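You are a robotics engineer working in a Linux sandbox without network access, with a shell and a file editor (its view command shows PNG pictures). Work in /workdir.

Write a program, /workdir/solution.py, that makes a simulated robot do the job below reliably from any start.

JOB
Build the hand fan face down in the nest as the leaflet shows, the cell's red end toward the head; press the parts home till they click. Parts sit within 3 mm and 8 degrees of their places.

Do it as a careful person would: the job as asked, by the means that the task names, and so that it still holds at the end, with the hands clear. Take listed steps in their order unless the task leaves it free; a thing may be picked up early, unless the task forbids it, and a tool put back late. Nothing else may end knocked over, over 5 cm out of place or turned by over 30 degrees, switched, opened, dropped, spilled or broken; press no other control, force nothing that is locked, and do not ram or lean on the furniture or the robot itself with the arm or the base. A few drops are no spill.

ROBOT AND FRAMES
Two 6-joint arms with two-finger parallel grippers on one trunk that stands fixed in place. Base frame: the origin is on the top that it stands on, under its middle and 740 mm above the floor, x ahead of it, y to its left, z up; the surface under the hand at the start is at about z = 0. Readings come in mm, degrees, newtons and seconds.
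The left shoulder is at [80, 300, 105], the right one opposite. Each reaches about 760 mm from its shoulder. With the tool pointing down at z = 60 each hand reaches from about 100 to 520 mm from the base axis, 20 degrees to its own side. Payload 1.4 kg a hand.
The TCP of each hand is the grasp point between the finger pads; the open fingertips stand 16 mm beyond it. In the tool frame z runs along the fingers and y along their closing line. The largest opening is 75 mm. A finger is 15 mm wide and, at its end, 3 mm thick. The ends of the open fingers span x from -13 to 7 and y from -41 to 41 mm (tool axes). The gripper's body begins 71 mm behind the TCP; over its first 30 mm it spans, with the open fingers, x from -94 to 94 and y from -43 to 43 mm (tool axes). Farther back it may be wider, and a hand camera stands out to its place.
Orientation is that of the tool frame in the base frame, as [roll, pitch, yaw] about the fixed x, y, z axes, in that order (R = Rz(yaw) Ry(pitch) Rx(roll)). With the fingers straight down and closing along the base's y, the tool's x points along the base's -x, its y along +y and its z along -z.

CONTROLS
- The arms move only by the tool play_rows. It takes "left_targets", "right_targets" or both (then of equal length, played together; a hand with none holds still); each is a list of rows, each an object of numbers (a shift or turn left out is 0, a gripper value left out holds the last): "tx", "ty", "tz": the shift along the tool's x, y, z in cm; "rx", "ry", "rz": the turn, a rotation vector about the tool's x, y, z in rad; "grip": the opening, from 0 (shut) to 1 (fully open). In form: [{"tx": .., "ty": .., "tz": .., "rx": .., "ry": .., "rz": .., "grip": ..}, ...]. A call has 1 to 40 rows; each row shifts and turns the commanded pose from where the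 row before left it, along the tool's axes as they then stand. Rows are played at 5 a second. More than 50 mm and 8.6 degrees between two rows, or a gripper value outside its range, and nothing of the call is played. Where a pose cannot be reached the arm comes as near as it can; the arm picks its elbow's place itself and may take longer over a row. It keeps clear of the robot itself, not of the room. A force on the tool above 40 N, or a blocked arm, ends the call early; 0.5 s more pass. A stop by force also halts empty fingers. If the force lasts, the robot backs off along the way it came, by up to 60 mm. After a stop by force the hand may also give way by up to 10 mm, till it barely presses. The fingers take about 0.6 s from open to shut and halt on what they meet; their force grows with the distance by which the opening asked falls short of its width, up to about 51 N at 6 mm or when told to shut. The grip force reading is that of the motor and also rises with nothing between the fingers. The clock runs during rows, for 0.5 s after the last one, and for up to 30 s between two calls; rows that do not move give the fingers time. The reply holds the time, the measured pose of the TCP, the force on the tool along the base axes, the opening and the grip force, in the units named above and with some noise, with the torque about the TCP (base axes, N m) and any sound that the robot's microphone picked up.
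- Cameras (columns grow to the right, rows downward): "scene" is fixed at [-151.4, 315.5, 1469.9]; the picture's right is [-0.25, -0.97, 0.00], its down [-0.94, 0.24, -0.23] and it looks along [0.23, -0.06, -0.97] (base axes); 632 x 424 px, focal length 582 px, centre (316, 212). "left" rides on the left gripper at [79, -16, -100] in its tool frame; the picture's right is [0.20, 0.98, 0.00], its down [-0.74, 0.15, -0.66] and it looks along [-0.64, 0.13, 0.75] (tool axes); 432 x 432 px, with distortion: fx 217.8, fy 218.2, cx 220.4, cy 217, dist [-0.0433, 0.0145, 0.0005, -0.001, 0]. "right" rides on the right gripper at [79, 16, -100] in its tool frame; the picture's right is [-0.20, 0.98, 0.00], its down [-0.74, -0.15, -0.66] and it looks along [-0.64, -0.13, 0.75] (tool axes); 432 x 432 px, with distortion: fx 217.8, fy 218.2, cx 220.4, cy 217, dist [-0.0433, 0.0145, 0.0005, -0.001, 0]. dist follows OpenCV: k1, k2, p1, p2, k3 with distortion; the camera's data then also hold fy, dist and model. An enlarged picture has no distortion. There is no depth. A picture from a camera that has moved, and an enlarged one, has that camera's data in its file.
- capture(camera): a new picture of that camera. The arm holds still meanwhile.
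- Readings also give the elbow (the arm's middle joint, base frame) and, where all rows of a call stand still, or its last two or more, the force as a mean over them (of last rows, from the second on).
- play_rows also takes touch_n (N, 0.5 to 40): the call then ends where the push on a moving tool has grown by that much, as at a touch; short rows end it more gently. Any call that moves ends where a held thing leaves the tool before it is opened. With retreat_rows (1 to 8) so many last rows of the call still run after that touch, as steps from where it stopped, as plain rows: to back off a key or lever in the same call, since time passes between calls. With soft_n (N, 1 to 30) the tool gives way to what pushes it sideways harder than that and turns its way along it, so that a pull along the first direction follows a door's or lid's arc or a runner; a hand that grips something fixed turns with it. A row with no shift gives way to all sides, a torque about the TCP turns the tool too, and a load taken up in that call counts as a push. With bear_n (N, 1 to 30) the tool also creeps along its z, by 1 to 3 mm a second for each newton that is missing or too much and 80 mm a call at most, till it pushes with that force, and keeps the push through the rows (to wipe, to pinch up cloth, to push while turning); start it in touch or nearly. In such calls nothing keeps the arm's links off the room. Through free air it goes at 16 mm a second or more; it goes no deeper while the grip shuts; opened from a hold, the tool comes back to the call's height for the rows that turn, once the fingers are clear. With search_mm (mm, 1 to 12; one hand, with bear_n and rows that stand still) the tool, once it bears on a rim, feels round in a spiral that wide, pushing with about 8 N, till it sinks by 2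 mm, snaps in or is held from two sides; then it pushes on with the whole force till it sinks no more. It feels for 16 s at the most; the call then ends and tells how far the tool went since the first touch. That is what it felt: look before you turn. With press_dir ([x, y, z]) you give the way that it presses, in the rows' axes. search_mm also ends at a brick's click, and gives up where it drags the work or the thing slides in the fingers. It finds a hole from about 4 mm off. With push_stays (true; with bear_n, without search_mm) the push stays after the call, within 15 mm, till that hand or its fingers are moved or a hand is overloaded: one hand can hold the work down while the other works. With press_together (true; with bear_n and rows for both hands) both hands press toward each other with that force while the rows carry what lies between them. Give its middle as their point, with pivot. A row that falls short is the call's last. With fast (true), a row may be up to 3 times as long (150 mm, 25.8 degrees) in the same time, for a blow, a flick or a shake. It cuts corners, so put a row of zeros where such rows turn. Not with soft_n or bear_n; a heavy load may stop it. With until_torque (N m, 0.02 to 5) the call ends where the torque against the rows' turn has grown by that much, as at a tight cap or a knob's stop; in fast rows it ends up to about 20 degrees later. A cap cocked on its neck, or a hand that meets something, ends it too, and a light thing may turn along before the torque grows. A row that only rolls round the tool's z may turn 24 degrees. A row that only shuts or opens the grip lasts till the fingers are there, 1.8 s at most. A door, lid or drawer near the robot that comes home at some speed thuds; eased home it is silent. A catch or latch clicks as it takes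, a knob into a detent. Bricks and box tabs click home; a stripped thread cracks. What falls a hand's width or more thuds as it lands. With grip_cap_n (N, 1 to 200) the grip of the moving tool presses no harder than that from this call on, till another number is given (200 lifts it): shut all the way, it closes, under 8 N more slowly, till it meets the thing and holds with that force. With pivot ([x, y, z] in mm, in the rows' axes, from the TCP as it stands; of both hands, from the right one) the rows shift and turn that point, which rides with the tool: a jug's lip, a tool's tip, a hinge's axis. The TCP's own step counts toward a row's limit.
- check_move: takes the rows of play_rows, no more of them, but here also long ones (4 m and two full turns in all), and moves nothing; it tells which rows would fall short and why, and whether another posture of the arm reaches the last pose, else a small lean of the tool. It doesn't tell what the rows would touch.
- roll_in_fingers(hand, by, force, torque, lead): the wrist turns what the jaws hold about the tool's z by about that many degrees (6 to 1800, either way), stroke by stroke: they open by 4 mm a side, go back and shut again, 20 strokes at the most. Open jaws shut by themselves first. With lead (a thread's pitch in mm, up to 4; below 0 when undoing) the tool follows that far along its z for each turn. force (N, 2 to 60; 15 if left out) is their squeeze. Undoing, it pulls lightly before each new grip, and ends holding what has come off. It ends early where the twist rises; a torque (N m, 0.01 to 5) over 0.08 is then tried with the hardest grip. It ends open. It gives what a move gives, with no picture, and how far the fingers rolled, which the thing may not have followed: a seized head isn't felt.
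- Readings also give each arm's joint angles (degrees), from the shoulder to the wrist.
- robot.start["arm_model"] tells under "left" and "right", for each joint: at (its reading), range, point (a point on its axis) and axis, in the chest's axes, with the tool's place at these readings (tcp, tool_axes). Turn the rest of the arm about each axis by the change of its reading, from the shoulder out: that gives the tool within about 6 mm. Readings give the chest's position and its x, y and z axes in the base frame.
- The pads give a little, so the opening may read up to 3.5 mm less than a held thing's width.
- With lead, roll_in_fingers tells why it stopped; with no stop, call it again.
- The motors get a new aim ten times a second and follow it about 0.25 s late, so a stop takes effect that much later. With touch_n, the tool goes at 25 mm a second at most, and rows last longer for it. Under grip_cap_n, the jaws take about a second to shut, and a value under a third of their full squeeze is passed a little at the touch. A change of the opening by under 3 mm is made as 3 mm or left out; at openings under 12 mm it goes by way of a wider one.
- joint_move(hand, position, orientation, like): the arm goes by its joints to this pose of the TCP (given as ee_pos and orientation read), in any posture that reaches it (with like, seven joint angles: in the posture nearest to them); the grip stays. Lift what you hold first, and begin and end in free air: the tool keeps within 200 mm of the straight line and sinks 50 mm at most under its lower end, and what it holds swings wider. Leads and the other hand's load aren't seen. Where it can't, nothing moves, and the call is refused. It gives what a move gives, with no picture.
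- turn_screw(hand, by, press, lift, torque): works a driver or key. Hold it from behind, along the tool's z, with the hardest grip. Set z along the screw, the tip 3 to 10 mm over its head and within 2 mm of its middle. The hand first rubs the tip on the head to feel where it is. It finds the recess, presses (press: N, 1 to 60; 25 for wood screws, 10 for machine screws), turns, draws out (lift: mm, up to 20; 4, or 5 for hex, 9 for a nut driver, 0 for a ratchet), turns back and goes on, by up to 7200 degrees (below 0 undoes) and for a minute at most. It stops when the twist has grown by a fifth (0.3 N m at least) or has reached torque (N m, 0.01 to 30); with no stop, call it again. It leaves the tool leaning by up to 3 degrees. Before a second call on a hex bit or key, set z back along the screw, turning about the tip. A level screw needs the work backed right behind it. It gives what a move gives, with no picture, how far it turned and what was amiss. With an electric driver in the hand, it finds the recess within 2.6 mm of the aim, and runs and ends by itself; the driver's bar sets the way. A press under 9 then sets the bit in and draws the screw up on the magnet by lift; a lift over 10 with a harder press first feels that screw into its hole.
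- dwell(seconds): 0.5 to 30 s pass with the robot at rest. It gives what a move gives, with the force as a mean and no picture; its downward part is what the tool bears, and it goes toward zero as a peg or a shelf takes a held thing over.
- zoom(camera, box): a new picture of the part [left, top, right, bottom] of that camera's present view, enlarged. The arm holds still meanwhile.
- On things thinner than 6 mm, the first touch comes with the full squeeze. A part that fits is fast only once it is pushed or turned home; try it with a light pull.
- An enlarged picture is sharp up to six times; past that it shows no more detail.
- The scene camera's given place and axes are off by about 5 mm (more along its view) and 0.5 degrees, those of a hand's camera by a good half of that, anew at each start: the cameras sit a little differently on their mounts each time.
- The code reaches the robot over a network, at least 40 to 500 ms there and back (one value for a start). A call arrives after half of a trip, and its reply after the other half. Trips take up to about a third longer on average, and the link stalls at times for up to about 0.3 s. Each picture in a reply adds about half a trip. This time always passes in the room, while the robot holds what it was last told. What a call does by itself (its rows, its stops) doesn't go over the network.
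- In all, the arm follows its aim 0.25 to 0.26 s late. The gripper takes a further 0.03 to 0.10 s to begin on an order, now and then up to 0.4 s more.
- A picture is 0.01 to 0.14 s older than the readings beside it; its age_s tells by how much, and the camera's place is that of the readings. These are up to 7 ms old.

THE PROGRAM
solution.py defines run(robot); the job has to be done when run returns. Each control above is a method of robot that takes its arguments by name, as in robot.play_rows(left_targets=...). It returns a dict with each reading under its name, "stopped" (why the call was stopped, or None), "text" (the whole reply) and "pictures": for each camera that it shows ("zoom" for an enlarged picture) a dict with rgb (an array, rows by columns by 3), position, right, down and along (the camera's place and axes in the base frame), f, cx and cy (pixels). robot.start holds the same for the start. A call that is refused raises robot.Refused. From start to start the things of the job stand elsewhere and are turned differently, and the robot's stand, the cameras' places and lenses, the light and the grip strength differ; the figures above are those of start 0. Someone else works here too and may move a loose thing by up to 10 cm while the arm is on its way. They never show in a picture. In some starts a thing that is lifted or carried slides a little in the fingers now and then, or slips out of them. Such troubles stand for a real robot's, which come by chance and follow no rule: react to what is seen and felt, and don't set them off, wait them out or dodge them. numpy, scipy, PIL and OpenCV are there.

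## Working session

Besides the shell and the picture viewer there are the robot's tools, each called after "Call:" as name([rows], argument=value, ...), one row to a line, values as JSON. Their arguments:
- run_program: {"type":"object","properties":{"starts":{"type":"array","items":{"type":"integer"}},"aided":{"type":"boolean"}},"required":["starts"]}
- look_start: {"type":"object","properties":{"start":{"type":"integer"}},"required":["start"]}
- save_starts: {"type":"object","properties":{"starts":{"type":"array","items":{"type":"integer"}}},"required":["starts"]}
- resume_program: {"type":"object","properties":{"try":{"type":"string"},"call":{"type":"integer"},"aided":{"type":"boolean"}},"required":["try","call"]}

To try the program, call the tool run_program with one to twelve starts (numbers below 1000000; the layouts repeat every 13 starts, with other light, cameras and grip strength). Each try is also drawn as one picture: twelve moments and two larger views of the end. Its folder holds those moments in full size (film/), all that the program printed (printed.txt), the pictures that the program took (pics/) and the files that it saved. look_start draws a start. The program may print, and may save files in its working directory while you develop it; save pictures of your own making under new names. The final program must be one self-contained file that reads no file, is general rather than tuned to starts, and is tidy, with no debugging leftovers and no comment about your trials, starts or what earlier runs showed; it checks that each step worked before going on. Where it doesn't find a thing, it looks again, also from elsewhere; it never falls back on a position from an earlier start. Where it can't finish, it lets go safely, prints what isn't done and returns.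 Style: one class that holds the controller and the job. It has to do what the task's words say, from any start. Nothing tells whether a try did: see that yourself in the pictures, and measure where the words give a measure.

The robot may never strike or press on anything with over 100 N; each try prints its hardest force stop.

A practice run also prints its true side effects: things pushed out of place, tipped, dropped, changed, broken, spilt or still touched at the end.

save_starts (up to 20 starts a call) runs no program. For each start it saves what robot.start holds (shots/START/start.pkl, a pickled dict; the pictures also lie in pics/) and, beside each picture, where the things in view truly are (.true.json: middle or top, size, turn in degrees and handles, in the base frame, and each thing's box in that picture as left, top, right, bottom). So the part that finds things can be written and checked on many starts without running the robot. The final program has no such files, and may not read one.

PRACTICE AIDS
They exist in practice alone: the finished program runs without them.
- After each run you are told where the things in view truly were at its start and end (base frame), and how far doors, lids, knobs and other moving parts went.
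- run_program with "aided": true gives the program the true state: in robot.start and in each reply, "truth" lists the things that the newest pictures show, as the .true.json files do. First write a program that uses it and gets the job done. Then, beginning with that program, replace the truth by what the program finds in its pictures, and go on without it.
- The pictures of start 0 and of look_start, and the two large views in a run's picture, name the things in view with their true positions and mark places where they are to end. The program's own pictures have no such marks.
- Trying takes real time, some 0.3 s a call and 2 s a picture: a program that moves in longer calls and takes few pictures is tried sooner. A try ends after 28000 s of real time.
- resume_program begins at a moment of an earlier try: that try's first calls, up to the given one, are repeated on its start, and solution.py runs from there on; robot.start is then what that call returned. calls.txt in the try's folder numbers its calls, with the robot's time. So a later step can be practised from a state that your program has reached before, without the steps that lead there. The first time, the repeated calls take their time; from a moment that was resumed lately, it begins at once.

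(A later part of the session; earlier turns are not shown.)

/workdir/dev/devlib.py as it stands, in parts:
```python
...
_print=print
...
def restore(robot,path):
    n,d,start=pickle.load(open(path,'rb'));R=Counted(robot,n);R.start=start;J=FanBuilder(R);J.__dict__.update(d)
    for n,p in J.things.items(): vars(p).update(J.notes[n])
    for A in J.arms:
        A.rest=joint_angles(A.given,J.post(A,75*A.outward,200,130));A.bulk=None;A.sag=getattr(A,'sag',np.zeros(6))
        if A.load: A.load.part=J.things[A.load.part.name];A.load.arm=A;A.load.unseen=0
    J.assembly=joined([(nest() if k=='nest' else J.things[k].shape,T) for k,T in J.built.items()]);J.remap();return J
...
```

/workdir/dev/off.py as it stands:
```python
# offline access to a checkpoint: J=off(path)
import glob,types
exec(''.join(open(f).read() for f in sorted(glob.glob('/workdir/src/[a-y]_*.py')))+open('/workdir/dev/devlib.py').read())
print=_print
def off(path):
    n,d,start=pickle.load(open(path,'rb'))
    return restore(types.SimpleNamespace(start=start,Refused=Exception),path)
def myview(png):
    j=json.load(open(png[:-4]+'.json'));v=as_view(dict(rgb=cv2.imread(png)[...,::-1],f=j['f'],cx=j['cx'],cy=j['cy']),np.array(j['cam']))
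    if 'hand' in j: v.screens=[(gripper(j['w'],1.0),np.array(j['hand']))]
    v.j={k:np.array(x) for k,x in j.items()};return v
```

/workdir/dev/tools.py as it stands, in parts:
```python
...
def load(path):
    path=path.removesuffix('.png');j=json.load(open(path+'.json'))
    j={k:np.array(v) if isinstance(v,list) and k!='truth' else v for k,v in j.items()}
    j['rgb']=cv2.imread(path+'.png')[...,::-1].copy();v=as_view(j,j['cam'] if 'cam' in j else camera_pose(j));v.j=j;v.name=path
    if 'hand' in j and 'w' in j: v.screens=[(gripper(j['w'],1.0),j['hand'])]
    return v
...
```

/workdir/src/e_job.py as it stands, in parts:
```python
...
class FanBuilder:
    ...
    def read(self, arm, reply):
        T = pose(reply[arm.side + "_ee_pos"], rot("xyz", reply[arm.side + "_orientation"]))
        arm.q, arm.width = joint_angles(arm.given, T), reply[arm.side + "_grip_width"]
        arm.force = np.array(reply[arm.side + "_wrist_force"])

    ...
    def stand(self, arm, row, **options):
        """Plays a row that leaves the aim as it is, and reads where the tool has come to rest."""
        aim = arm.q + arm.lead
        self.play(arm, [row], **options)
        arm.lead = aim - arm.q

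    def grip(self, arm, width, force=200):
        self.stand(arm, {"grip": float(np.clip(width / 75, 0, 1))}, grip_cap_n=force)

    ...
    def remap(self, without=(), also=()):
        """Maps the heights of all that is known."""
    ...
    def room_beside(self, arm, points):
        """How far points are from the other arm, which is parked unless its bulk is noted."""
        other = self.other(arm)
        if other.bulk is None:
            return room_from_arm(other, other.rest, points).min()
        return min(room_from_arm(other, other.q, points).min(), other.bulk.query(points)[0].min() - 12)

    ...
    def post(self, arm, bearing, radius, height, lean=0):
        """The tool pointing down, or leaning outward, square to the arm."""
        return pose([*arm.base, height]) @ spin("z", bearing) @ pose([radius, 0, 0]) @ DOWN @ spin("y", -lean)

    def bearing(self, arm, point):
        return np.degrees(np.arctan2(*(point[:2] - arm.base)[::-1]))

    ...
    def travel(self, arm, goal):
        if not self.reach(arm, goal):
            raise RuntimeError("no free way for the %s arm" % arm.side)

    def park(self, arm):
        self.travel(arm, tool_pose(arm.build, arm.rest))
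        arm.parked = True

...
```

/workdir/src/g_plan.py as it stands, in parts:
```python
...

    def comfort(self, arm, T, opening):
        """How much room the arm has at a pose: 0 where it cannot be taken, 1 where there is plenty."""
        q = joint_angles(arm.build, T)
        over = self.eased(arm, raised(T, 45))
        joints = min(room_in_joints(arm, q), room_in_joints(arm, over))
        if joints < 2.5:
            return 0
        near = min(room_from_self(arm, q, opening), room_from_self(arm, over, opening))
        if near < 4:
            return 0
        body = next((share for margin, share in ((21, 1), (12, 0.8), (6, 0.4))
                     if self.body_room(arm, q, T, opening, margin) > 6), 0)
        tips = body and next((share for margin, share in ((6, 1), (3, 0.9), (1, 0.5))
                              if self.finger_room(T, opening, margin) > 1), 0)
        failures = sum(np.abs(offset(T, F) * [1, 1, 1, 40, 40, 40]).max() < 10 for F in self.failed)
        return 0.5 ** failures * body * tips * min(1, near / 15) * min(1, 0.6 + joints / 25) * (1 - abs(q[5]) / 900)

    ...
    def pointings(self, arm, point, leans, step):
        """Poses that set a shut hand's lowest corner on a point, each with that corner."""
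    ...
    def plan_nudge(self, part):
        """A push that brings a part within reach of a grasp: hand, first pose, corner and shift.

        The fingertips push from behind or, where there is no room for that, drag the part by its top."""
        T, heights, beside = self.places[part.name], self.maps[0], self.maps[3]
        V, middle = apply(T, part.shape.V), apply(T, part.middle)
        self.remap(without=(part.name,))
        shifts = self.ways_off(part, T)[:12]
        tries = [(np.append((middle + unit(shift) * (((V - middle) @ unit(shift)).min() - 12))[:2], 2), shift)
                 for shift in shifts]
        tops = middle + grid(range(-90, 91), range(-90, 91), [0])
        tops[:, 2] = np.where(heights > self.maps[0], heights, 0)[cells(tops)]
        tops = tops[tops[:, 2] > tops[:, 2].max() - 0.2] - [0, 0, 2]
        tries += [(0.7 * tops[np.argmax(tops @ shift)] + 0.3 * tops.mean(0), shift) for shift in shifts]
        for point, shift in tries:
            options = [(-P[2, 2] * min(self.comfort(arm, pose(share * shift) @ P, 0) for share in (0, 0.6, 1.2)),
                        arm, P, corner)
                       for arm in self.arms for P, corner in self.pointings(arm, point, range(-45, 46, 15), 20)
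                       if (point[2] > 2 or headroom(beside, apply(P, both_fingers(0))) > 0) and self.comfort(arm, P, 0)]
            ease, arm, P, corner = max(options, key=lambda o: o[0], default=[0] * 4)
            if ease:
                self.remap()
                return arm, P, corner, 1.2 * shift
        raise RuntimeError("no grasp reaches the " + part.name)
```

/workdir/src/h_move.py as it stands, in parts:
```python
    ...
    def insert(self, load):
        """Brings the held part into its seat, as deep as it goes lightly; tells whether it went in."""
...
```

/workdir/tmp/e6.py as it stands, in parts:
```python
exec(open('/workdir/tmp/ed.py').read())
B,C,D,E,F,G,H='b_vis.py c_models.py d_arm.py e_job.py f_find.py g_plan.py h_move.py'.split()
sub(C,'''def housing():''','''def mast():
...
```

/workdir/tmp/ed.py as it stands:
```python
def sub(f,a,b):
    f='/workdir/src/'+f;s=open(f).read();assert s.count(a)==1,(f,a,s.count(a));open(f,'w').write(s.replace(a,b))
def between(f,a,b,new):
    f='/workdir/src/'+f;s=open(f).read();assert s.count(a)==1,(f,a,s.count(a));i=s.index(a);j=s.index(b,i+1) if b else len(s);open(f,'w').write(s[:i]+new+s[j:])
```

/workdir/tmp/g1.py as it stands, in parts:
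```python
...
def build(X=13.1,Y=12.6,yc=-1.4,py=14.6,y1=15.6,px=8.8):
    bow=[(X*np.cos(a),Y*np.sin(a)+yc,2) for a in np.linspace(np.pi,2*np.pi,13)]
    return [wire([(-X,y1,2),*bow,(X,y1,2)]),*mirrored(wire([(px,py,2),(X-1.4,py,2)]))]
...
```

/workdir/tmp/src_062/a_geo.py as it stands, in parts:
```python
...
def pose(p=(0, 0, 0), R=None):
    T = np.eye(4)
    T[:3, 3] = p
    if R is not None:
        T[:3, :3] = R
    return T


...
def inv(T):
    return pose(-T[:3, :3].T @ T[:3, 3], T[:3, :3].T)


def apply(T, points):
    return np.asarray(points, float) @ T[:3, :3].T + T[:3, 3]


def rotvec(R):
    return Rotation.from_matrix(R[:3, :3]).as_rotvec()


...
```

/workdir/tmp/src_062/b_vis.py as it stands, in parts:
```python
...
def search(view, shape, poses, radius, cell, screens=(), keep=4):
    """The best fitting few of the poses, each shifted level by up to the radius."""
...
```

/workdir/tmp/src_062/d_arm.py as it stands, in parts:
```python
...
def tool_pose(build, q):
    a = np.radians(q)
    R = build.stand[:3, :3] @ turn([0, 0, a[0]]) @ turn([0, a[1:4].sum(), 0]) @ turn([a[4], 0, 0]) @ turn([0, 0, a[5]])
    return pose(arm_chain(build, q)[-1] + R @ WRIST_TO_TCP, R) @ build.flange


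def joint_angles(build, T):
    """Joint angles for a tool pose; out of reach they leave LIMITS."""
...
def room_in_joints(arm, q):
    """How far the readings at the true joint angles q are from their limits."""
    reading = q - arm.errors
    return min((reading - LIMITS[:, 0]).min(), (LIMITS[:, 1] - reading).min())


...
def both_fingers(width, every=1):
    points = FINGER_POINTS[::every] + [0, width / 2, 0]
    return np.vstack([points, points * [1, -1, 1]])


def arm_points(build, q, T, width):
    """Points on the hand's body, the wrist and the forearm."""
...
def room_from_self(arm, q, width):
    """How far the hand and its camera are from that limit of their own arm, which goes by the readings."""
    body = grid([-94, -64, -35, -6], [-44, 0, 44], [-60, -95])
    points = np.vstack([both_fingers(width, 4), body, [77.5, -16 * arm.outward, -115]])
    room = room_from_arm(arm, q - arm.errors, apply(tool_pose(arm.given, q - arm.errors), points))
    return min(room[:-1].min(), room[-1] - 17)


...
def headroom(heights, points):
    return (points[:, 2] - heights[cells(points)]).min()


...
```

```bash
cd /workdir && cat > tmp/e1.py <<'EOF'
import sys; sys.path.insert(0,'tmp')
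from ed import *
sub('g_plan.py','''    def comfort(self, arm, T, opening):
        """How much room the arm has at a pose: 0 where it cannot be taken, 1 where there is plenty."""''','''    def comfort(self, arm, T, opening, slack=0):
        """How much room the arm has at a pose: 0 where it cannot be taken, 1 where there is plenty.

        The slack (mm) is taken off the margins that are kept from the robot's own limits."""''')
sub('g_plan.py','''room_from_self(arm, over, opening))
''','''room_from_self(arm, over, opening)) + slack
''')
sub('g_plan.py','''opening, margin) > 6), 0)''','''opening, margin) + slack > 6), 0)''')
between('g_plan.py','''            options = [(-P[2, 2] * min''','''            if ease:
                self.remap()''','''            options = [(-P[2, 2] * min(self.comfort(arm, pose(s * shift) @ P, 0, 5) for s in (0, 0.6, 1.2)), arm, P, tip)
                       for arm in self.arms for P, tip in self.pointings(arm, point, range(-45, 46, 15), 20)
                       if self.comfort(arm, P, 0, 5) and (point[2] > 2 or headroom(beside, apply(P, shut)) > 0)]
            ease, arm, P, corner = max(options, key=lambda o: o[0], default=[0] * 4)
''')
sub('g_plan.py','''        V, middle = apply(T, part.shape.V), apply(T, part.middle)
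        self.remap(without=(part.name,))
        shifts''','''        V, middle, shut = apply(T, part.shape.V), apply(T, part.middle), both_fingers(0)
        self.remap(without=(part.name,))
        shifts''')
EOF
python3 tmp/e1.py; dev/res.sh runs/062_start64/cp_0292_trouble.pk 1; python3 - <<'EOF'
exec(open('/workdir/dev/off.py').read())
J=off('runs/062_start64/cp_0292_trouble.pk');r=J.plan_nudge(J.things['motor']);print(r[0].side,r[1],r[2],r[3])
EOF
```

```text
built
left [[ -0.99  -0.04  -0.14 104.81]
 [ -0.07   0.97   0.22 230.84]
 [  0.13   0.22  -0.97  28.53]
 [  0.     0.     0.     1.  ]] [ 0.  0. 16.] [ 45.11 -16.42   0.  ]
```

Call:
resume_program(try="062_start64", call=292)

```text
start 64: the program crashed; ended at 580 s after 26 calls; force stops 0; side effects: none; picture: runs/065_start64/film.png
truly, at the start (base frame, mm): front housing middle [267.0, 520.0, 13.0], turned -61.0 degrees; round grille middle [187.0, 65.0, 6.0], turned -134.0 degrees; copper heat sink middle [430.0, 269.0, 5.0], turned -170.0 degrees; small motor middle [89.0, 179.0, 8.0], turned 52.0 degrees; small rotor middle [164.0, 248.0, 8.0], turned -164.0 degrees; bare frame middle [318.0, 348.0, 9.0], turned 164.0 degrees; driver board middle [191.0, 376.0, 19.0], turned -71.0 degrees; banded cell middle [281.0, 75.0, 9.0], turned 115.0 degrees; cell clamp middle [397.0, 204.0, 6.0], turned 77.0 degrees; wire loop middle [206.0, 328.0, 16.0], turned -71.0 degrees; open back shell middle [391.0, 53.0, 17.0], turned 7.0 degrees; trim ring middle [286.0, -179.0, 5.0], turned 127.0 degrees; hand fan leaflet middle [581.0, 179.0, 133.0], turned -83.0 degrees; carton of trim rings middle [599.0, -345.0, 55.0], turned -88.0 degrees; carton of rotors middle [593.0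, -155.0, 85.0], turned -89.0 degrees; parts pallet middle [191.0, 376.0, 8.0], turned -71.0 degrees
truly, at the end (base frame, mm): front housing middle [334.0, 175.0, 23.0], turned -90.0 degrees; round grille middle [187.0, 65.0, 6.0], turned -134.0 degrees; copper heat sink middle [334.0, 175.0, 24.0], turned 90.0 degrees; small motor middle [101.0, 235.0, 8.0], turned -139.0 degrees; small rotor middle [164.0, 248.0, 8.0], turned -164.0 degrees; bare frame middle [318.0, 348.0, 9.0], turned 164.0 degrees; driver board middle [191.0, 376.0, 19.0], turned -71.0 degrees; banded cell middle [281.0, 75.0, 9.0], turned 115.0 degrees; cell clamp middle [397.0, 204.0, 6.0], turned 77.0 degrees; wire loop middle [206.0, 328.0, 16.0], turned -71.0 degrees; open back shell middle [391.0, 53.0, 17.0], turned 7.0 degrees; trim ring middle [286.0, -179.0, 5.0], turned 127.0 degrees; parts pallet middle [191.0, 376.0, 8.0], turned -71.0 degrees
Traceback (most recent call last):
  File "solution.py", line 2211, in run
    J.build_in(part)
    ~~~~~~~~~~^^^^^^
  File "solution.py", line 2112, in build_in
    raise RuntimeError(trouble)
RuntimeError: the left arm was stopped on its way
```

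```bash
cd /workdir && grep -v checkpoint runs/065_start64/log.txt | cut -c1-250 | head -30
```

```text
plan nudge left nudge 1 [[-0.99, -0.04, -0.14, 104.81], [-0.07, 0.97, 0.22, 230.84], [0.13, 0.22, -0.97, 28.53]] [ 45.11 -16.42   0.  ]
  #294  left hand out of reach, approached as far as the arm can: row 6 (row 6: the arm would meet the robot's body; short by 15.0 mm and 0.0 degrees)
TROUBLE the left arm was stopped on its way
plan nudge right nudge 1 [[-0.53, -0.8, -0.29, 110.58], [-0.69, 0.21, 0.69, 227.79], [-0.49, 0.56, -0.66, 26.9]] [ 45.11 -16.42   0.  ]
  #298  right hand out of reach, approached as far as the arm can: row 39 (row 39: the arm would meet the robot's body; short by 9.0 mm and 0.0 degrees)
TROUBLE the right arm was stopped on its way
plan nudge right nudge 1 [[-0.86, -0.43, -0.29, 112.72], [-0.5, 0.53, 0.69, 226.5], [-0.14, 0.73, -0.66, 24.65]] [ 45.11 -16.42   0.  ]
  #301  right hand out of reach, approached as far as the arm can: row 9 (row 9: the arm would meet the robot's body; short by 5.0 mm and 0.0 degrees)
TROUBLE the right arm was stopped on its way
plan nudge right nudge 1 [[-0.86, -0.43, -0.29, 112.72], [-0.5, 0.53, 0.69, 226.5], [-0.14, 0.73, -0.66, 24.65]] [ 45.11 -16.42   0.  ]
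  #304  right hand out of reach, approached as far as the arm can: row 5 (row 5: the arm would meet the robot's body; short by 15.0 mm and 0.0 degrees)
TROUBLE the right arm was stopped on its way
plan nudge left nudge 1 [[-0.15, 0.83, -0.54, 112.15], [0.93, -0.06, -0.35, 233.83], [-0.32, -0.56, -0.77, 27.42]] [ 45.11 -16.42   0.  ]
  #308  left hand out of reach, approached as far as the arm can: row 27 (row 27: the arm would meet the robot's body; short by 16.0 mm and 3.0 degrees)
TROUBLE the left arm was stopped on its way
plan nudge left nudge 1 [[-0.7, -0.47, -0.54, 111.24], [-0.66, 0.73, 0.21, 230.99], [0.3, 0.5, -0.81, 26.1]] [ 45.11 -16.42   0.  ]
  #311  left hand out of reach, approached as far as the arm can: row 29 (row 29: the arm would meet the robot's body; short by 12.0 mm and 2.0 degrees)
TROUBLE the left arm was stopped on its way
plan nudge left nudge 1 [[-0.84, -0.47, -0.27, 106.91], [-0.54, 0.73, 0.42, 227.6], [0.0, 0.5, -0.87, 26.93]] [ 45.11 -16.42   0.  ]
  #314  left hand out of reach, approached as far as the arm can: row 5 (row 5: the arm would meet the robot's body; short by 18.0 mm and 5.0 degrees)
TROUBLE the left arm was stopped on its way
plan nudge left nudge 1 [[-0.99, -0.04, 0.15, 106.5], [0.03, 0.92, 0.39, 227.9], [-0.16, 0.39, -0.91, 28.62]] [ 45.11 -16.42   0.  ]
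  #317  left hand out of reach, approached as far as the arm can: row 8 (row 8: the arm would meet the robot's body; short by 15.0 mm and 1.0 degrees)
TROUBLE the left arm was stopped on its way
```

```bash
cd /workdir && grep -l check_move dev/* tmp/*.py runs/02[45]*/*.py 2>/dev/null; cat > tmp/body.py <<'EOF'
def run(robot):
    J=restore(robot,'/workdir/runs/062_start64/cp_0292_trouble.pk');out=[];rng=np.random.default_rng(0)
    for arm in J.arms[::-1]:
        J.grip(arm,0)
        J.travel(arm,J.post(arm,J.bearing(arm,np.array([200,200,0])),150 if arm.side=='left' else 480,130,0 if arm.side=='left' else 30))
        A=tool_pose(arm.given,arm.q+arm.lead);n=0
        while n<170:
            pt=np.array([rng.uniform(96,125),rng.uniform(205,250),rng.choice([3,13,32])])
            opts=list(J.pointings(arm,pt,range(-45,46,15),20));P,c=opts[rng.integers(len(opts))];q=joint_angles(arm.build,P)
            if room_in_joints(arm,q)<3: continue
            m=min(room_from_self(arm,q,0),J.room_beside(arm,np.vstack([arm_points(arm.build,q,P,0),apply(P,both_fingers(0,4))])))
            if not -8<m<20: continue
            B=tool_pose(arm.given,q-arm.errors);D=inv(A)@B;n+=1
            try: r=robot.check_move(**{arm.side+'_targets':[dict(zip(("tx","ty","tz","rx","ry","rz"),np.r_[D[:3,3]/10,rotvec(D)].tolist()))]})['text']
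            except robot.Refused as e: r='refused %s'%e
            out.append((arm.side,q,P,B,m,r))
        J.park(arm)
    pickle.dump(out,open('checks.pk','wb'))
    for o in out[:3]+out[-3:]: _print(o[0],round(o[4],1),o[5][:300])
EOF
./mk tmp/body.py
```

```text
runs/024_start8/solution.py
runs/025_start8/solution.py
built
```

Call:
resume_program(try="062_start64", call=292)

```text
start 64: the program ran to its end; ended at 683 s after 347 calls; force stops 0; side effects: none; picture: runs/066_start64/film.png
truly, at the start (base frame, mm): front housing middle [267.0, 520.0, 13.0], turned -61.0 degrees; round grille middle [187.0, 65.0, 6.0], turned -134.0 degrees; copper heat sink middle [430.0, 269.0, 5.0], turned -170.0 degrees; small motor middle [89.0, 179.0, 8.0], turned 52.0 degrees; small rotor middle [164.0, 248.0, 8.0], turned -164.0 degrees; bare frame middle [318.0, 348.0, 9.0], turned 164.0 degrees; driver board middle [191.0, 376.0, 19.0], turned -71.0 degrees; banded cell middle [281.0, 75.0, 9.0], turned 115.0 degrees; cell clamp middle [397.0, 204.0, 6.0], turned 77.0 degrees; wire loop middle [206.0, 328.0, 16.0], turned -71.0 degrees; open back shell middle [391.0, 53.0, 17.0], turned 7.0 degrees; trim ring middle [286.0, -179.0, 5.0], turned 127.0 degrees; hand fan leaflet middle [581.0, 179.0, 133.0], turned -83.0 degrees; carton of trim rings middle [599.0, -345.0, 55.0], turned -88.0 degrees; carton of rotors middle [593.0, -155.0, 85.0], turned -89.0 degrees; parts pallet middle [191.0, 376.0, 8.0], turned -71.0 degrees
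truly, at the end (base frame, mm): front housing middle [334.0, 175.0, 23.0], turned -90.0 degrees; round grille middle [187.0, 65.0, 6.0], turned -134.0 degrees; copper heat sink middle [334.0, 175.0, 24.0], turned 90.0 degrees; small motor middle [101.0, 235.0, 8.0], turned -139.0 degrees; small rotor middle [164.0, 248.0, 8.0], turned -164.0 degrees; bare frame middle [318.0, 348.0, 9.0], turned 164.0 degrees; driver board middle [191.0, 376.0, 19.0], turned -71.0 degrees; banded cell middle [281.0, 75.0, 9.0], turned 115.0 degrees; cell clamp middle [397.0, 204.0, 6.0], turned 77.0 degrees; wire loop middle [206.0, 328.0, 16.0], turned -71.0 degrees; open back shell middle [391.0, 53.0, 17.0], turned 7.0 degrees; trim ring middle [286.0, -179.0, 5.0], turned 127.0 degrees; parts pallet middle [191.0, 376.0, 8.0], turned -71.0 degrees
right -2.0 right hand would fall short: row 1 (row 1: the arm would meet the robot's body; short by 25.0 mm and 13.0 degrees; no clear posture reaches the last pose from here)
right 16.9 every row is in reach
right 1.3 right hand would fall short: row 1 (row 1: the arm would meet the robot's body; short by 13.0 mm and 5.0 degrees; no clear posture reaches the last pose from here)
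left 8.0 every row is in reach
left 8.0 every row is in reach
left -6.8 left hand would fall short: row 1 (row 1: the arm would meet the robot's body; short by 21.0 mm and 13.0 degrees; no clear posture reaches the last pose from here)
```

```bash
cd /workdir && cat > tmp/t7.py <<'EOF'
exec(open('/workdir/dev/off.py').read())
J=off('runs/062_start64/cp_0292_trouble.pk');O=pickle.load(open('runs/066_start64/checks.pk','rb'))
for arm in J.arms:
    print(arm.side,arm.errors,arm.build.stand[:3,3]);R=[]
    for side,q,P,B,m,r in O:
        if side!=arm.side: continue
        ok='every row' in r;s=re.search(r'short by ([\d.]+)',r);body=ok or "body" in r
        if not body: continue
        m2=J.room_beside(arm,np.vstack([arm_points(arm.given,q-arm.errors,B,0),apply(B,both_fingers(0,4))]))
        R.append((round(m,1),round(min(m2,room_from_self(arm,q,0)),1),ok,float(s[1]) if s else 0,(B[:3,3]-P[:3,3]).round().tolist(),apply(P,[0,0,16]).round().tolist(),q.round().tolist()))
    for k in (0,1):
        for lo in range(-16,24,4):
            S=[r[2] for r in R if lo<=r[k]<lo+4]
            if S: print('%d:%d/%d'%(lo,sum(S),len(S)),end=' ')
        print()
    for r in sorted([r for r in R if not r[2]],key=lambda r:-r[1])[:6]: print(' bad',*r)
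    for r in sorted([r for r in R if r[2]],key=lambda r:r[5][0]+max(0,r[5][2]-13)*9-max(0,215-r[5][1])*-2)[:6]: print(' ok',*r)
EOF
python3 tmp/t7.py
```

```text
left [ 0.15 -0.14 -0.42  1.93  0.63  2.38] [ 66.16 299.48  -6.98]
-8:6/31 -4:9/31 0:24/39 4:23/27 8:21/22 12:13/14 16:6/6 
-8:6/31 -4:9/31 0:24/39 4:23/27 8:21/22 12:13/14 16:6/6 
 bad 13.4 13.4 False 4.0 [-5.0, 1.0, -0.0] [128.0, 215.0, 37.0] [-92.0, 18.0, 129.0, 79.0, -15.0, 26.0]
 bad 11.6 11.6 False 6.0 [-5.0, 1.0, -0.0] [125.0, 214.0, 37.0] [-94.0, 18.0, 129.0, 79.0, -15.0, 26.0]
 bad 6.5 6.5 False 5.0 [-3.0, -3.0, -0.0] [111.0, 224.0, 32.0] [-50.0, -14.0, 138.0, 71.0, -1.0, -24.0]
 bad 6.5 6.5 False 3.0 [-7.0, 1.0, -0.0] [110.0, 219.0, 34.0] [-37.0, 25.0, 125.0, 85.0, 22.0, 48.0]
 bad 4.9 4.9 False 61.0 [-6.0, 1.0, 0.0] [107.0, 227.0, 3.0] [-26.0, 3.0, 141.0, 71.0, 27.0, 64.0]
 bad 4.6 4.6 False 5.0 [-3.0, -2.0, -2.0] [108.0, 246.0, 13.0] [-57.0, -2.0, 139.0, 75.0, -15.0, -68.0]
 ok -5.8 -5.8 True 0 [-6.0, 1.0, 0.0] [97.0, 240.0, 4.0] [-31.0, 14.0, 138.0, 73.0, 22.0, 57.0]
 ok -7.7 -7.7 True 0 [-6.0, -0.0, -1.0] [97.0, 219.0, 8.0] [-23.0, 21.0, 136.0, 71.0, 15.0, -25.0]
 ok -7.2 -7.2 True 0 [-6.0, -1.0, -1.0] [98.0, 217.0, 7.0] [-19.0, 12.0, 140.0, 67.0, 19.0, -14.0]
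 ok -3.4 -3.4 True 0 [-7.0, 2.0, 0.0] [99.0, 235.0, 13.0] [-37.0, 21.0, 132.0, 82.0, 23.0, 77.0]
 ok -5.0 -5.0 True 0 [-5.0, -1.0, -2.0] [100.0, 218.0, 4.0] [-69.0, 20.0, 129.0, 78.0, -13.0, -66.0]
 ok -3.5 -3.5 True 0 [-7.0, 2.0, 0.0] [100.0, 220.0, 5.0] [-42.0, 29.0, 127.0, 78.0, 22.0, 48.0]
right [-0.03  0.83 -0.37 -0.54  0.39 -3.46] [  58.13 -299.07   -1.09]
-8:2/22 -4:5/23 0:10/29 4:16/27 8:23/30 12:17/17 16:22/22 
-8:2/13 -4:3/21 0:8/37 4:14/26 8:27/32 12:25/25 16:14/14 20:2/2 
 bad 11.6 10.4 False 4.0 [-1.0, -1.0, 12.0] [111.0, 233.0, 33.0] [68.0, 59.0, 51.0, 54.0, -48.0, 40.0]
 bad 9.7 9.6 False 5.0 [0.0, -1.0, 11.0] [110.0, 235.0, 32.0] [71.0, 42.0, 78.0, 35.0, -27.0, 78.0]
 bad 9.1 9.6 False 4.0 [-1.0, -2.0, 9.0] [113.0, 235.0, 35.0] [81.0, 40.0, 70.0, 40.0, -3.0, 27.0]
 bad 9.2 9.2 False 6.0 [0.0, -1.0, 11.0] [110.0, 239.0, 34.0] [71.0, 35.0, 97.0, 6.0, -30.0, 80.0]
 bad 9.0 8.5 False 8.0 [-2.0, -6.0, 9.0] [109.0, 239.0, 37.0] [74.0, 45.0, 65.0, 48.0, -46.0, -72.0]
 bad 10.6 7.9 False 4.0 [-2.0, -4.0, 12.0] [107.0, 237.0, 35.0] [71.0, 58.0, 44.0, 59.0, -47.0, -16.0]
 ok -5.2 -6.8 True 0 [-1.0, -1.0, 12.0] [94.0, 218.0, 4.0] [69.0, 56.0, 64.0, 45.0, -48.0, 39.0]
 ok 1.9 -0.4 True 0 [-2.0, -2.0, 12.0] [99.0, 216.0, 4.0] [70.0, 56.0, 60.0, 48.0, -48.0, 10.0]
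 ok 2.5 -0.6 True 0 [-3.0, -4.0, 11.0] [99.0, 225.0, 8.0] [71.0, 43.0, 84.0, 19.0, -51.0, -15.0]
 ok -1.5 -1.9 True 0 [-0.0, -1.0, 10.0] [99.0, 216.0, 5.0] [71.0, 34.0, 107.0, -2.0, -31.0, 80.0]
 ok 3.3 0.7 True 0 [-2.0, -2.0, 12.0] [101.0, 235.0, 6.0] [69.0, 49.0, 76.0, 22.0, -51.0, 13.0]
 ok -6.4 -4.7 True 0 [-0.0, -4.0, 6.0] [94.0, 210.0, 5.0] [83.0, 24.0, 118.0, -6.0, -23.0, -91.0]
```

```bash
cd /workdir && ls && wc -l src/* && cat mk
```

```text
__pycache__
dev
mk
pics
runs
shots
solution.py
src
start0
tmp
   148 src/a_geo.py
   298 src/b_vis.py
   220 src/c_models.py
   181 src/d_arm.py
   495 src/e_job.py
   210 src/f_find.py
   166 src/g_plan.py
   423 src/h_move.py
     4 src/z_run.py
  2145 total
#!/bin/sh
# mk body.py : dev build (with #D lines, devlib, body).  mk : final build
cd /workdir
if [ -n "$1" ]; then cat src/[a-y]_*.py dev/devlib.py $1 > solution.py; else cat src/[a-z]_*.py | grep -v '#D$' > solution.py; fi
python3 -m py_compile solution.py && echo built
```

```bash
cd /workdir && cat src/g_plan*
```

```text
    # ------------------------------------------------------------ choosing hand and grasp

    def comfort(self, arm, T, opening, slack=0):
        """How much room the arm has at a pose: 0 where it cannot be taken, 1 where there is plenty.

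        The slack (mm) is taken off the margins that are kept from the robot's own limits."""
        q = joint_angles(arm.build, T)
        over = self.eased(arm, raised(T, 45))
        joints = min(room_in_joints(arm, q), room_in_joints(arm, over))
        if joints < 2.5:
            return 0
        near = min(room_from_self(arm, q, opening), room_from_self(arm, over, opening)) + slack
        if near < 4:
            return 0
        body = next((share for margin, share in ((21, 1), (12, 0.8), (6, 0.4))
                     if self.body_room(arm, q, T, opening, margin) + slack > 6), 0)
        tips = body and next((share for margin, share in ((6, 1), (3, 0.9), (1, 0.5))
                              if self.finger_room(T, opening, margin) > 1), 0)
        failures = sum(np.abs(offset(T, F) * [1, 1, 1, 40, 40, 40]).max() < 10 for F in self.failed)
        return 0.5 ** failures * body * tips * min(1, near / 15) * min(1, 0.6 + joints / 25) * (1 - abs(q[5]) / 900)

    def best_turn(self, arm, part, T, grasp, opening):
        """The most comfortable of the poses that look the same as T, for this grasp."""
        turns = part.turns if upright(T) else [np.eye(4)]
        return max(((self.comfort(arm, T @ S @ grasp.pose, opening), T @ S) for S in turns), key=lambda o: o[0])

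    def seat_of(self, part):
        return self.built[part.host] @ pose(part.seat)

    def puts(self, part):
        """Hands and grasps that can bring the part to its seat, with their comfort and the seat's turn."""
        self.remap(without=(part.name, "nest"))
        options = [(arm, grasp, *self.best_turn(arm, part, self.nest @ self.seat_of(part), grasp, grasp.width + 5))
                   for arm in self.arms for grasp in part.grasps]
        self.remap(without=(part.name,))
        return [(arm, grasp, ease * (1 - grasp.lean / 60), seat) for arm, grasp, ease, seat in options if ease]

    def direct(self, part, T, puts):
        """The best way from the pose T straight into the seat."""
        options = [SimpleNamespace(ease=ease * pick, part=part, arm=arm, grasp=grasp, start=start,
                                   seat=inv(self.nest) @ seat)
                   for arm, grasp, ease, seat in puts if upright(T)
                   for pick, start in [self.best_turn(arm, part, T, grasp, grasp.opening)] if pick]
        return max(options, key=lambda o: o.ease, default=None)

    def free_spots(self, part, origin):
        """Bare places on the mat for a part, the handiest first."""
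        bare = ndimage.binary_closing(self.mat, iterations=8) & (self.maps[0][::MAT_CELL, ::MAT_CELL] < 0)
        room = ndimage.distance_transform_edt(bare)[::5, ::5] * MAT_CELL - part.radius
        points = mat_points()[::5, ::5]
        merit = np.minimum(room, 40) * 6 - np.abs(np.linalg.norm(points[..., :2] - self.arms[0].base, axis=-1) - 260)
        merit -= 0.3 * sum(np.linalg.norm(points - T[:3, 3], axis=-1) for T in (origin, self.nest))
        return points[room > 12][np.argsort(-merit[room > 12])]

    def carries(self, part, T):
        """Sets of grasps that move a part lying at T, each with the poses in which it is then let go and rests."""
        standing = part.rests[0]
        if upright(T) or len(part.rests) == 1:
            straight_down = [grasp for grasp in (*part.grasps, *part.handles) if not grasp.lean]
            leaned = [leaning(grasp, lean) for grasp in straight_down for lean in (0, 15, -15, 28, -28, 36)]
            ways = [(leaned, standing, standing)]
        else:
            ways = [(part.raisers, spin("x", 26), standing), (part.shifters, part.rests[1], part.rests[1])]
        return ways + [([narrowed(grasp) for grasp in grasps], held, rest) for grasps, held, rest in ways]

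    def picks(self, part, T, grasps):
        """The ways to take the part at T with one of the grasps, the best first."""
        ways = [SimpleNamespace(ease=ease * (1 - grasp.lean / 90), part=part, arm=arm, grasp=grasp, start=start,
                                seat=None)
                for arm in self.arms for grasp in grasps
                for ease, start in [self.best_turn(arm, part, T, grasp, grasp.opening)] if ease]
        return sorted(ways, key=lambda way: -way.ease)

    def relay(self, part, T, puts):
        """The best way to a spot on the mat from which the part gets on: upright, or in reach of a good grasp."""
        for grasps, held, rest in self.carries(part, T):
            for way in self.picks(part, T, grasps)[:6]:
                if self.choose_spot(part, way, held, rest, puts):
                    return way
        return None

    def choose_spot(self, part, way, held, rest, puts):
        """Adds to a way the pose in which the part is let go and the one in which it comes to rest."""
        options = []
        tips = apply(held @ way.grasp.pose, both_fingers(way.grasp.opening))
        lift = max(-apply(held, part.shape.V)[:, 2].min(), 0.6 - tips[:, 2].min())
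        for spot in self.free_spots(part, way.start):
            if len(options) > 25:
                break
            for a in range(0, 360, 30):
                place = pose(spot) @ spin("z", a) @ pose([*-apply(rest, part.middle)[:2], 0])
                low = raised(place @ held, lift)
                ease = self.comfort(way.arm, low @ way.grasp.pose, way.grasp.opening)
                if ease > 0.5 and upright(rest):
                    onward = self.direct(part, place @ rest, puts)
                    options += [(ease * onward.ease, low, place @ rest)] if onward else []
                elif ease > 0.5:
                    onward = max(self.comfort(self.arms[0], place @ rest @ grasp.pose, grasp.opening)
                                 for grasp in part.raisers)
                    options += [(ease * onward, low, place @ rest)] if onward else []
        if options:
            _, way.low, way.rest = max(options, key=lambda o: o[0])
        return bool(options)

    def fallen_in(self, part, T, puts):
        """The way for a part that already lies about in its seat, if it does."""
        for arm, grasp, ease, seat in sorted(puts, key=lambda put: -put[2]):
            for S in part.turns:
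                miss = offset(seat, T @ S)
                if np.linalg.norm(miss[:2]) < 4 and miss[2] < 8 and abs(np.degrees(miss[5])) < 9:
                    del self.places[part.name]
                    return SimpleNamespace(ease=1, part=part, arm=arm, grasp=grasp, start=None,
                                           seat=inv(self.nest) @ seat)
        return None

    def plan(self, part):
        """The best next way for a loose part, if a grasp reaches it."""
        puts, T = self.puts(part), self.places[part.name]
        way = self.fallen_in(part, T, puts) or self.direct(part, T, puts)
        if way is None or way.ease < 0.12:
            way = self.relay(part, T, puts) or way
        self.remap()
        return way

    def pointings(self, arm, point, leans, step):
        """Poses that set a shut hand's lowest corner on a point, each with that corner."""
        tips = grid([0, -6.3, 6.5], [0], [TIP])
        for lean, aside, roll in grid(leans, range(-40, 41, step), range(-90, 91, 30)):
            T = self.post(arm, self.bearing(arm, point), 0, 0, lean) @ spin("x", aside) @ spin("z", roll)
            corner = tips[np.argmin(np.round(tips @ T[2, :3] / 2))]
            T[:3, 3] += point - apply(T, corner)
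            yield T, corner

    def ways_off(self, part, T):
        """Shifts along the mat that bring a part within reach of a grasp, the best first."""
        V, gains = apply(T, part.shape.V), []
        for shift in [rot("z", a) @ [length, 0, 0] for a in range(0, 360, 20) for length in (40, 75)]:
            if max(self.maps[0][cells(V + share * shift)].max() for share in np.arange(0.15, 1.21, 0.15)) < 1:
                ways = self.picks(part, pose(shift) @ T, self.carries(part, T)[-1][0])
                gains += [(way.ease / (shift @ shift), shift) for way in ways[:1]]
        return [shift for _, shift in sorted(gains, key=lambda gain: -gain[0])]

    def plan_nudge(self, part):
        """A push that brings a part within reach of a grasp: hand, first pose, corner and shift.

        The fingertips push from behind or, where there is no room for that, drag the part by its top."""
        T, heights, beside = self.places[part.name], self.maps[0], self.maps[3]
        V, middle, shut = apply(T, part.shape.V), apply(T, part.middle), both_fingers(0)
        self.remap(without=(part.name,))
        shifts = self.ways_off(part, T)[:12]
        tries = [(np.append((middle + unit(shift) * (((V - middle) @ unit(shift)).min() - 12))[:2], 2), shift)
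                 for shift in shifts]
        tops = middle + grid(range(-90, 91), range(-90, 91), [0])
        tops[:, 2] = np.where(heights > self.maps[0], heights, 0)[cells(tops)]
        tops = tops[tops[:, 2] > tops[:, 2].max() - 0.2] - [0, 0, 2]
        tries += [(0.7 * tops[np.argmax(tops @ shift)] + 0.3 * tops.mean(0), shift) for shift in shifts]
        for point, shift in tries:
            options = [(-P[2, 2] * min(self.comfort(arm, pose(s * shift) @ P, 0, 5) for s in (0, 0.6, 1.2)), arm, P, tip)
                       for arm in self.arms for P, tip in self.pointings(arm, point, range(-45, 46, 15), 20)
                       if self.comfort(arm, P, 0, 5) and (point[2] > 2 or headroom(beside, apply(P, shut)) > 0)]
            ease, arm, P, corner = max(options, key=lambda o: o[0], default=[0] * 4)
            if ease:
                self.remap()
                return arm, P, corner, 1.2 * shift
        raise RuntimeError("no grasp reaches the " + part.name)
```

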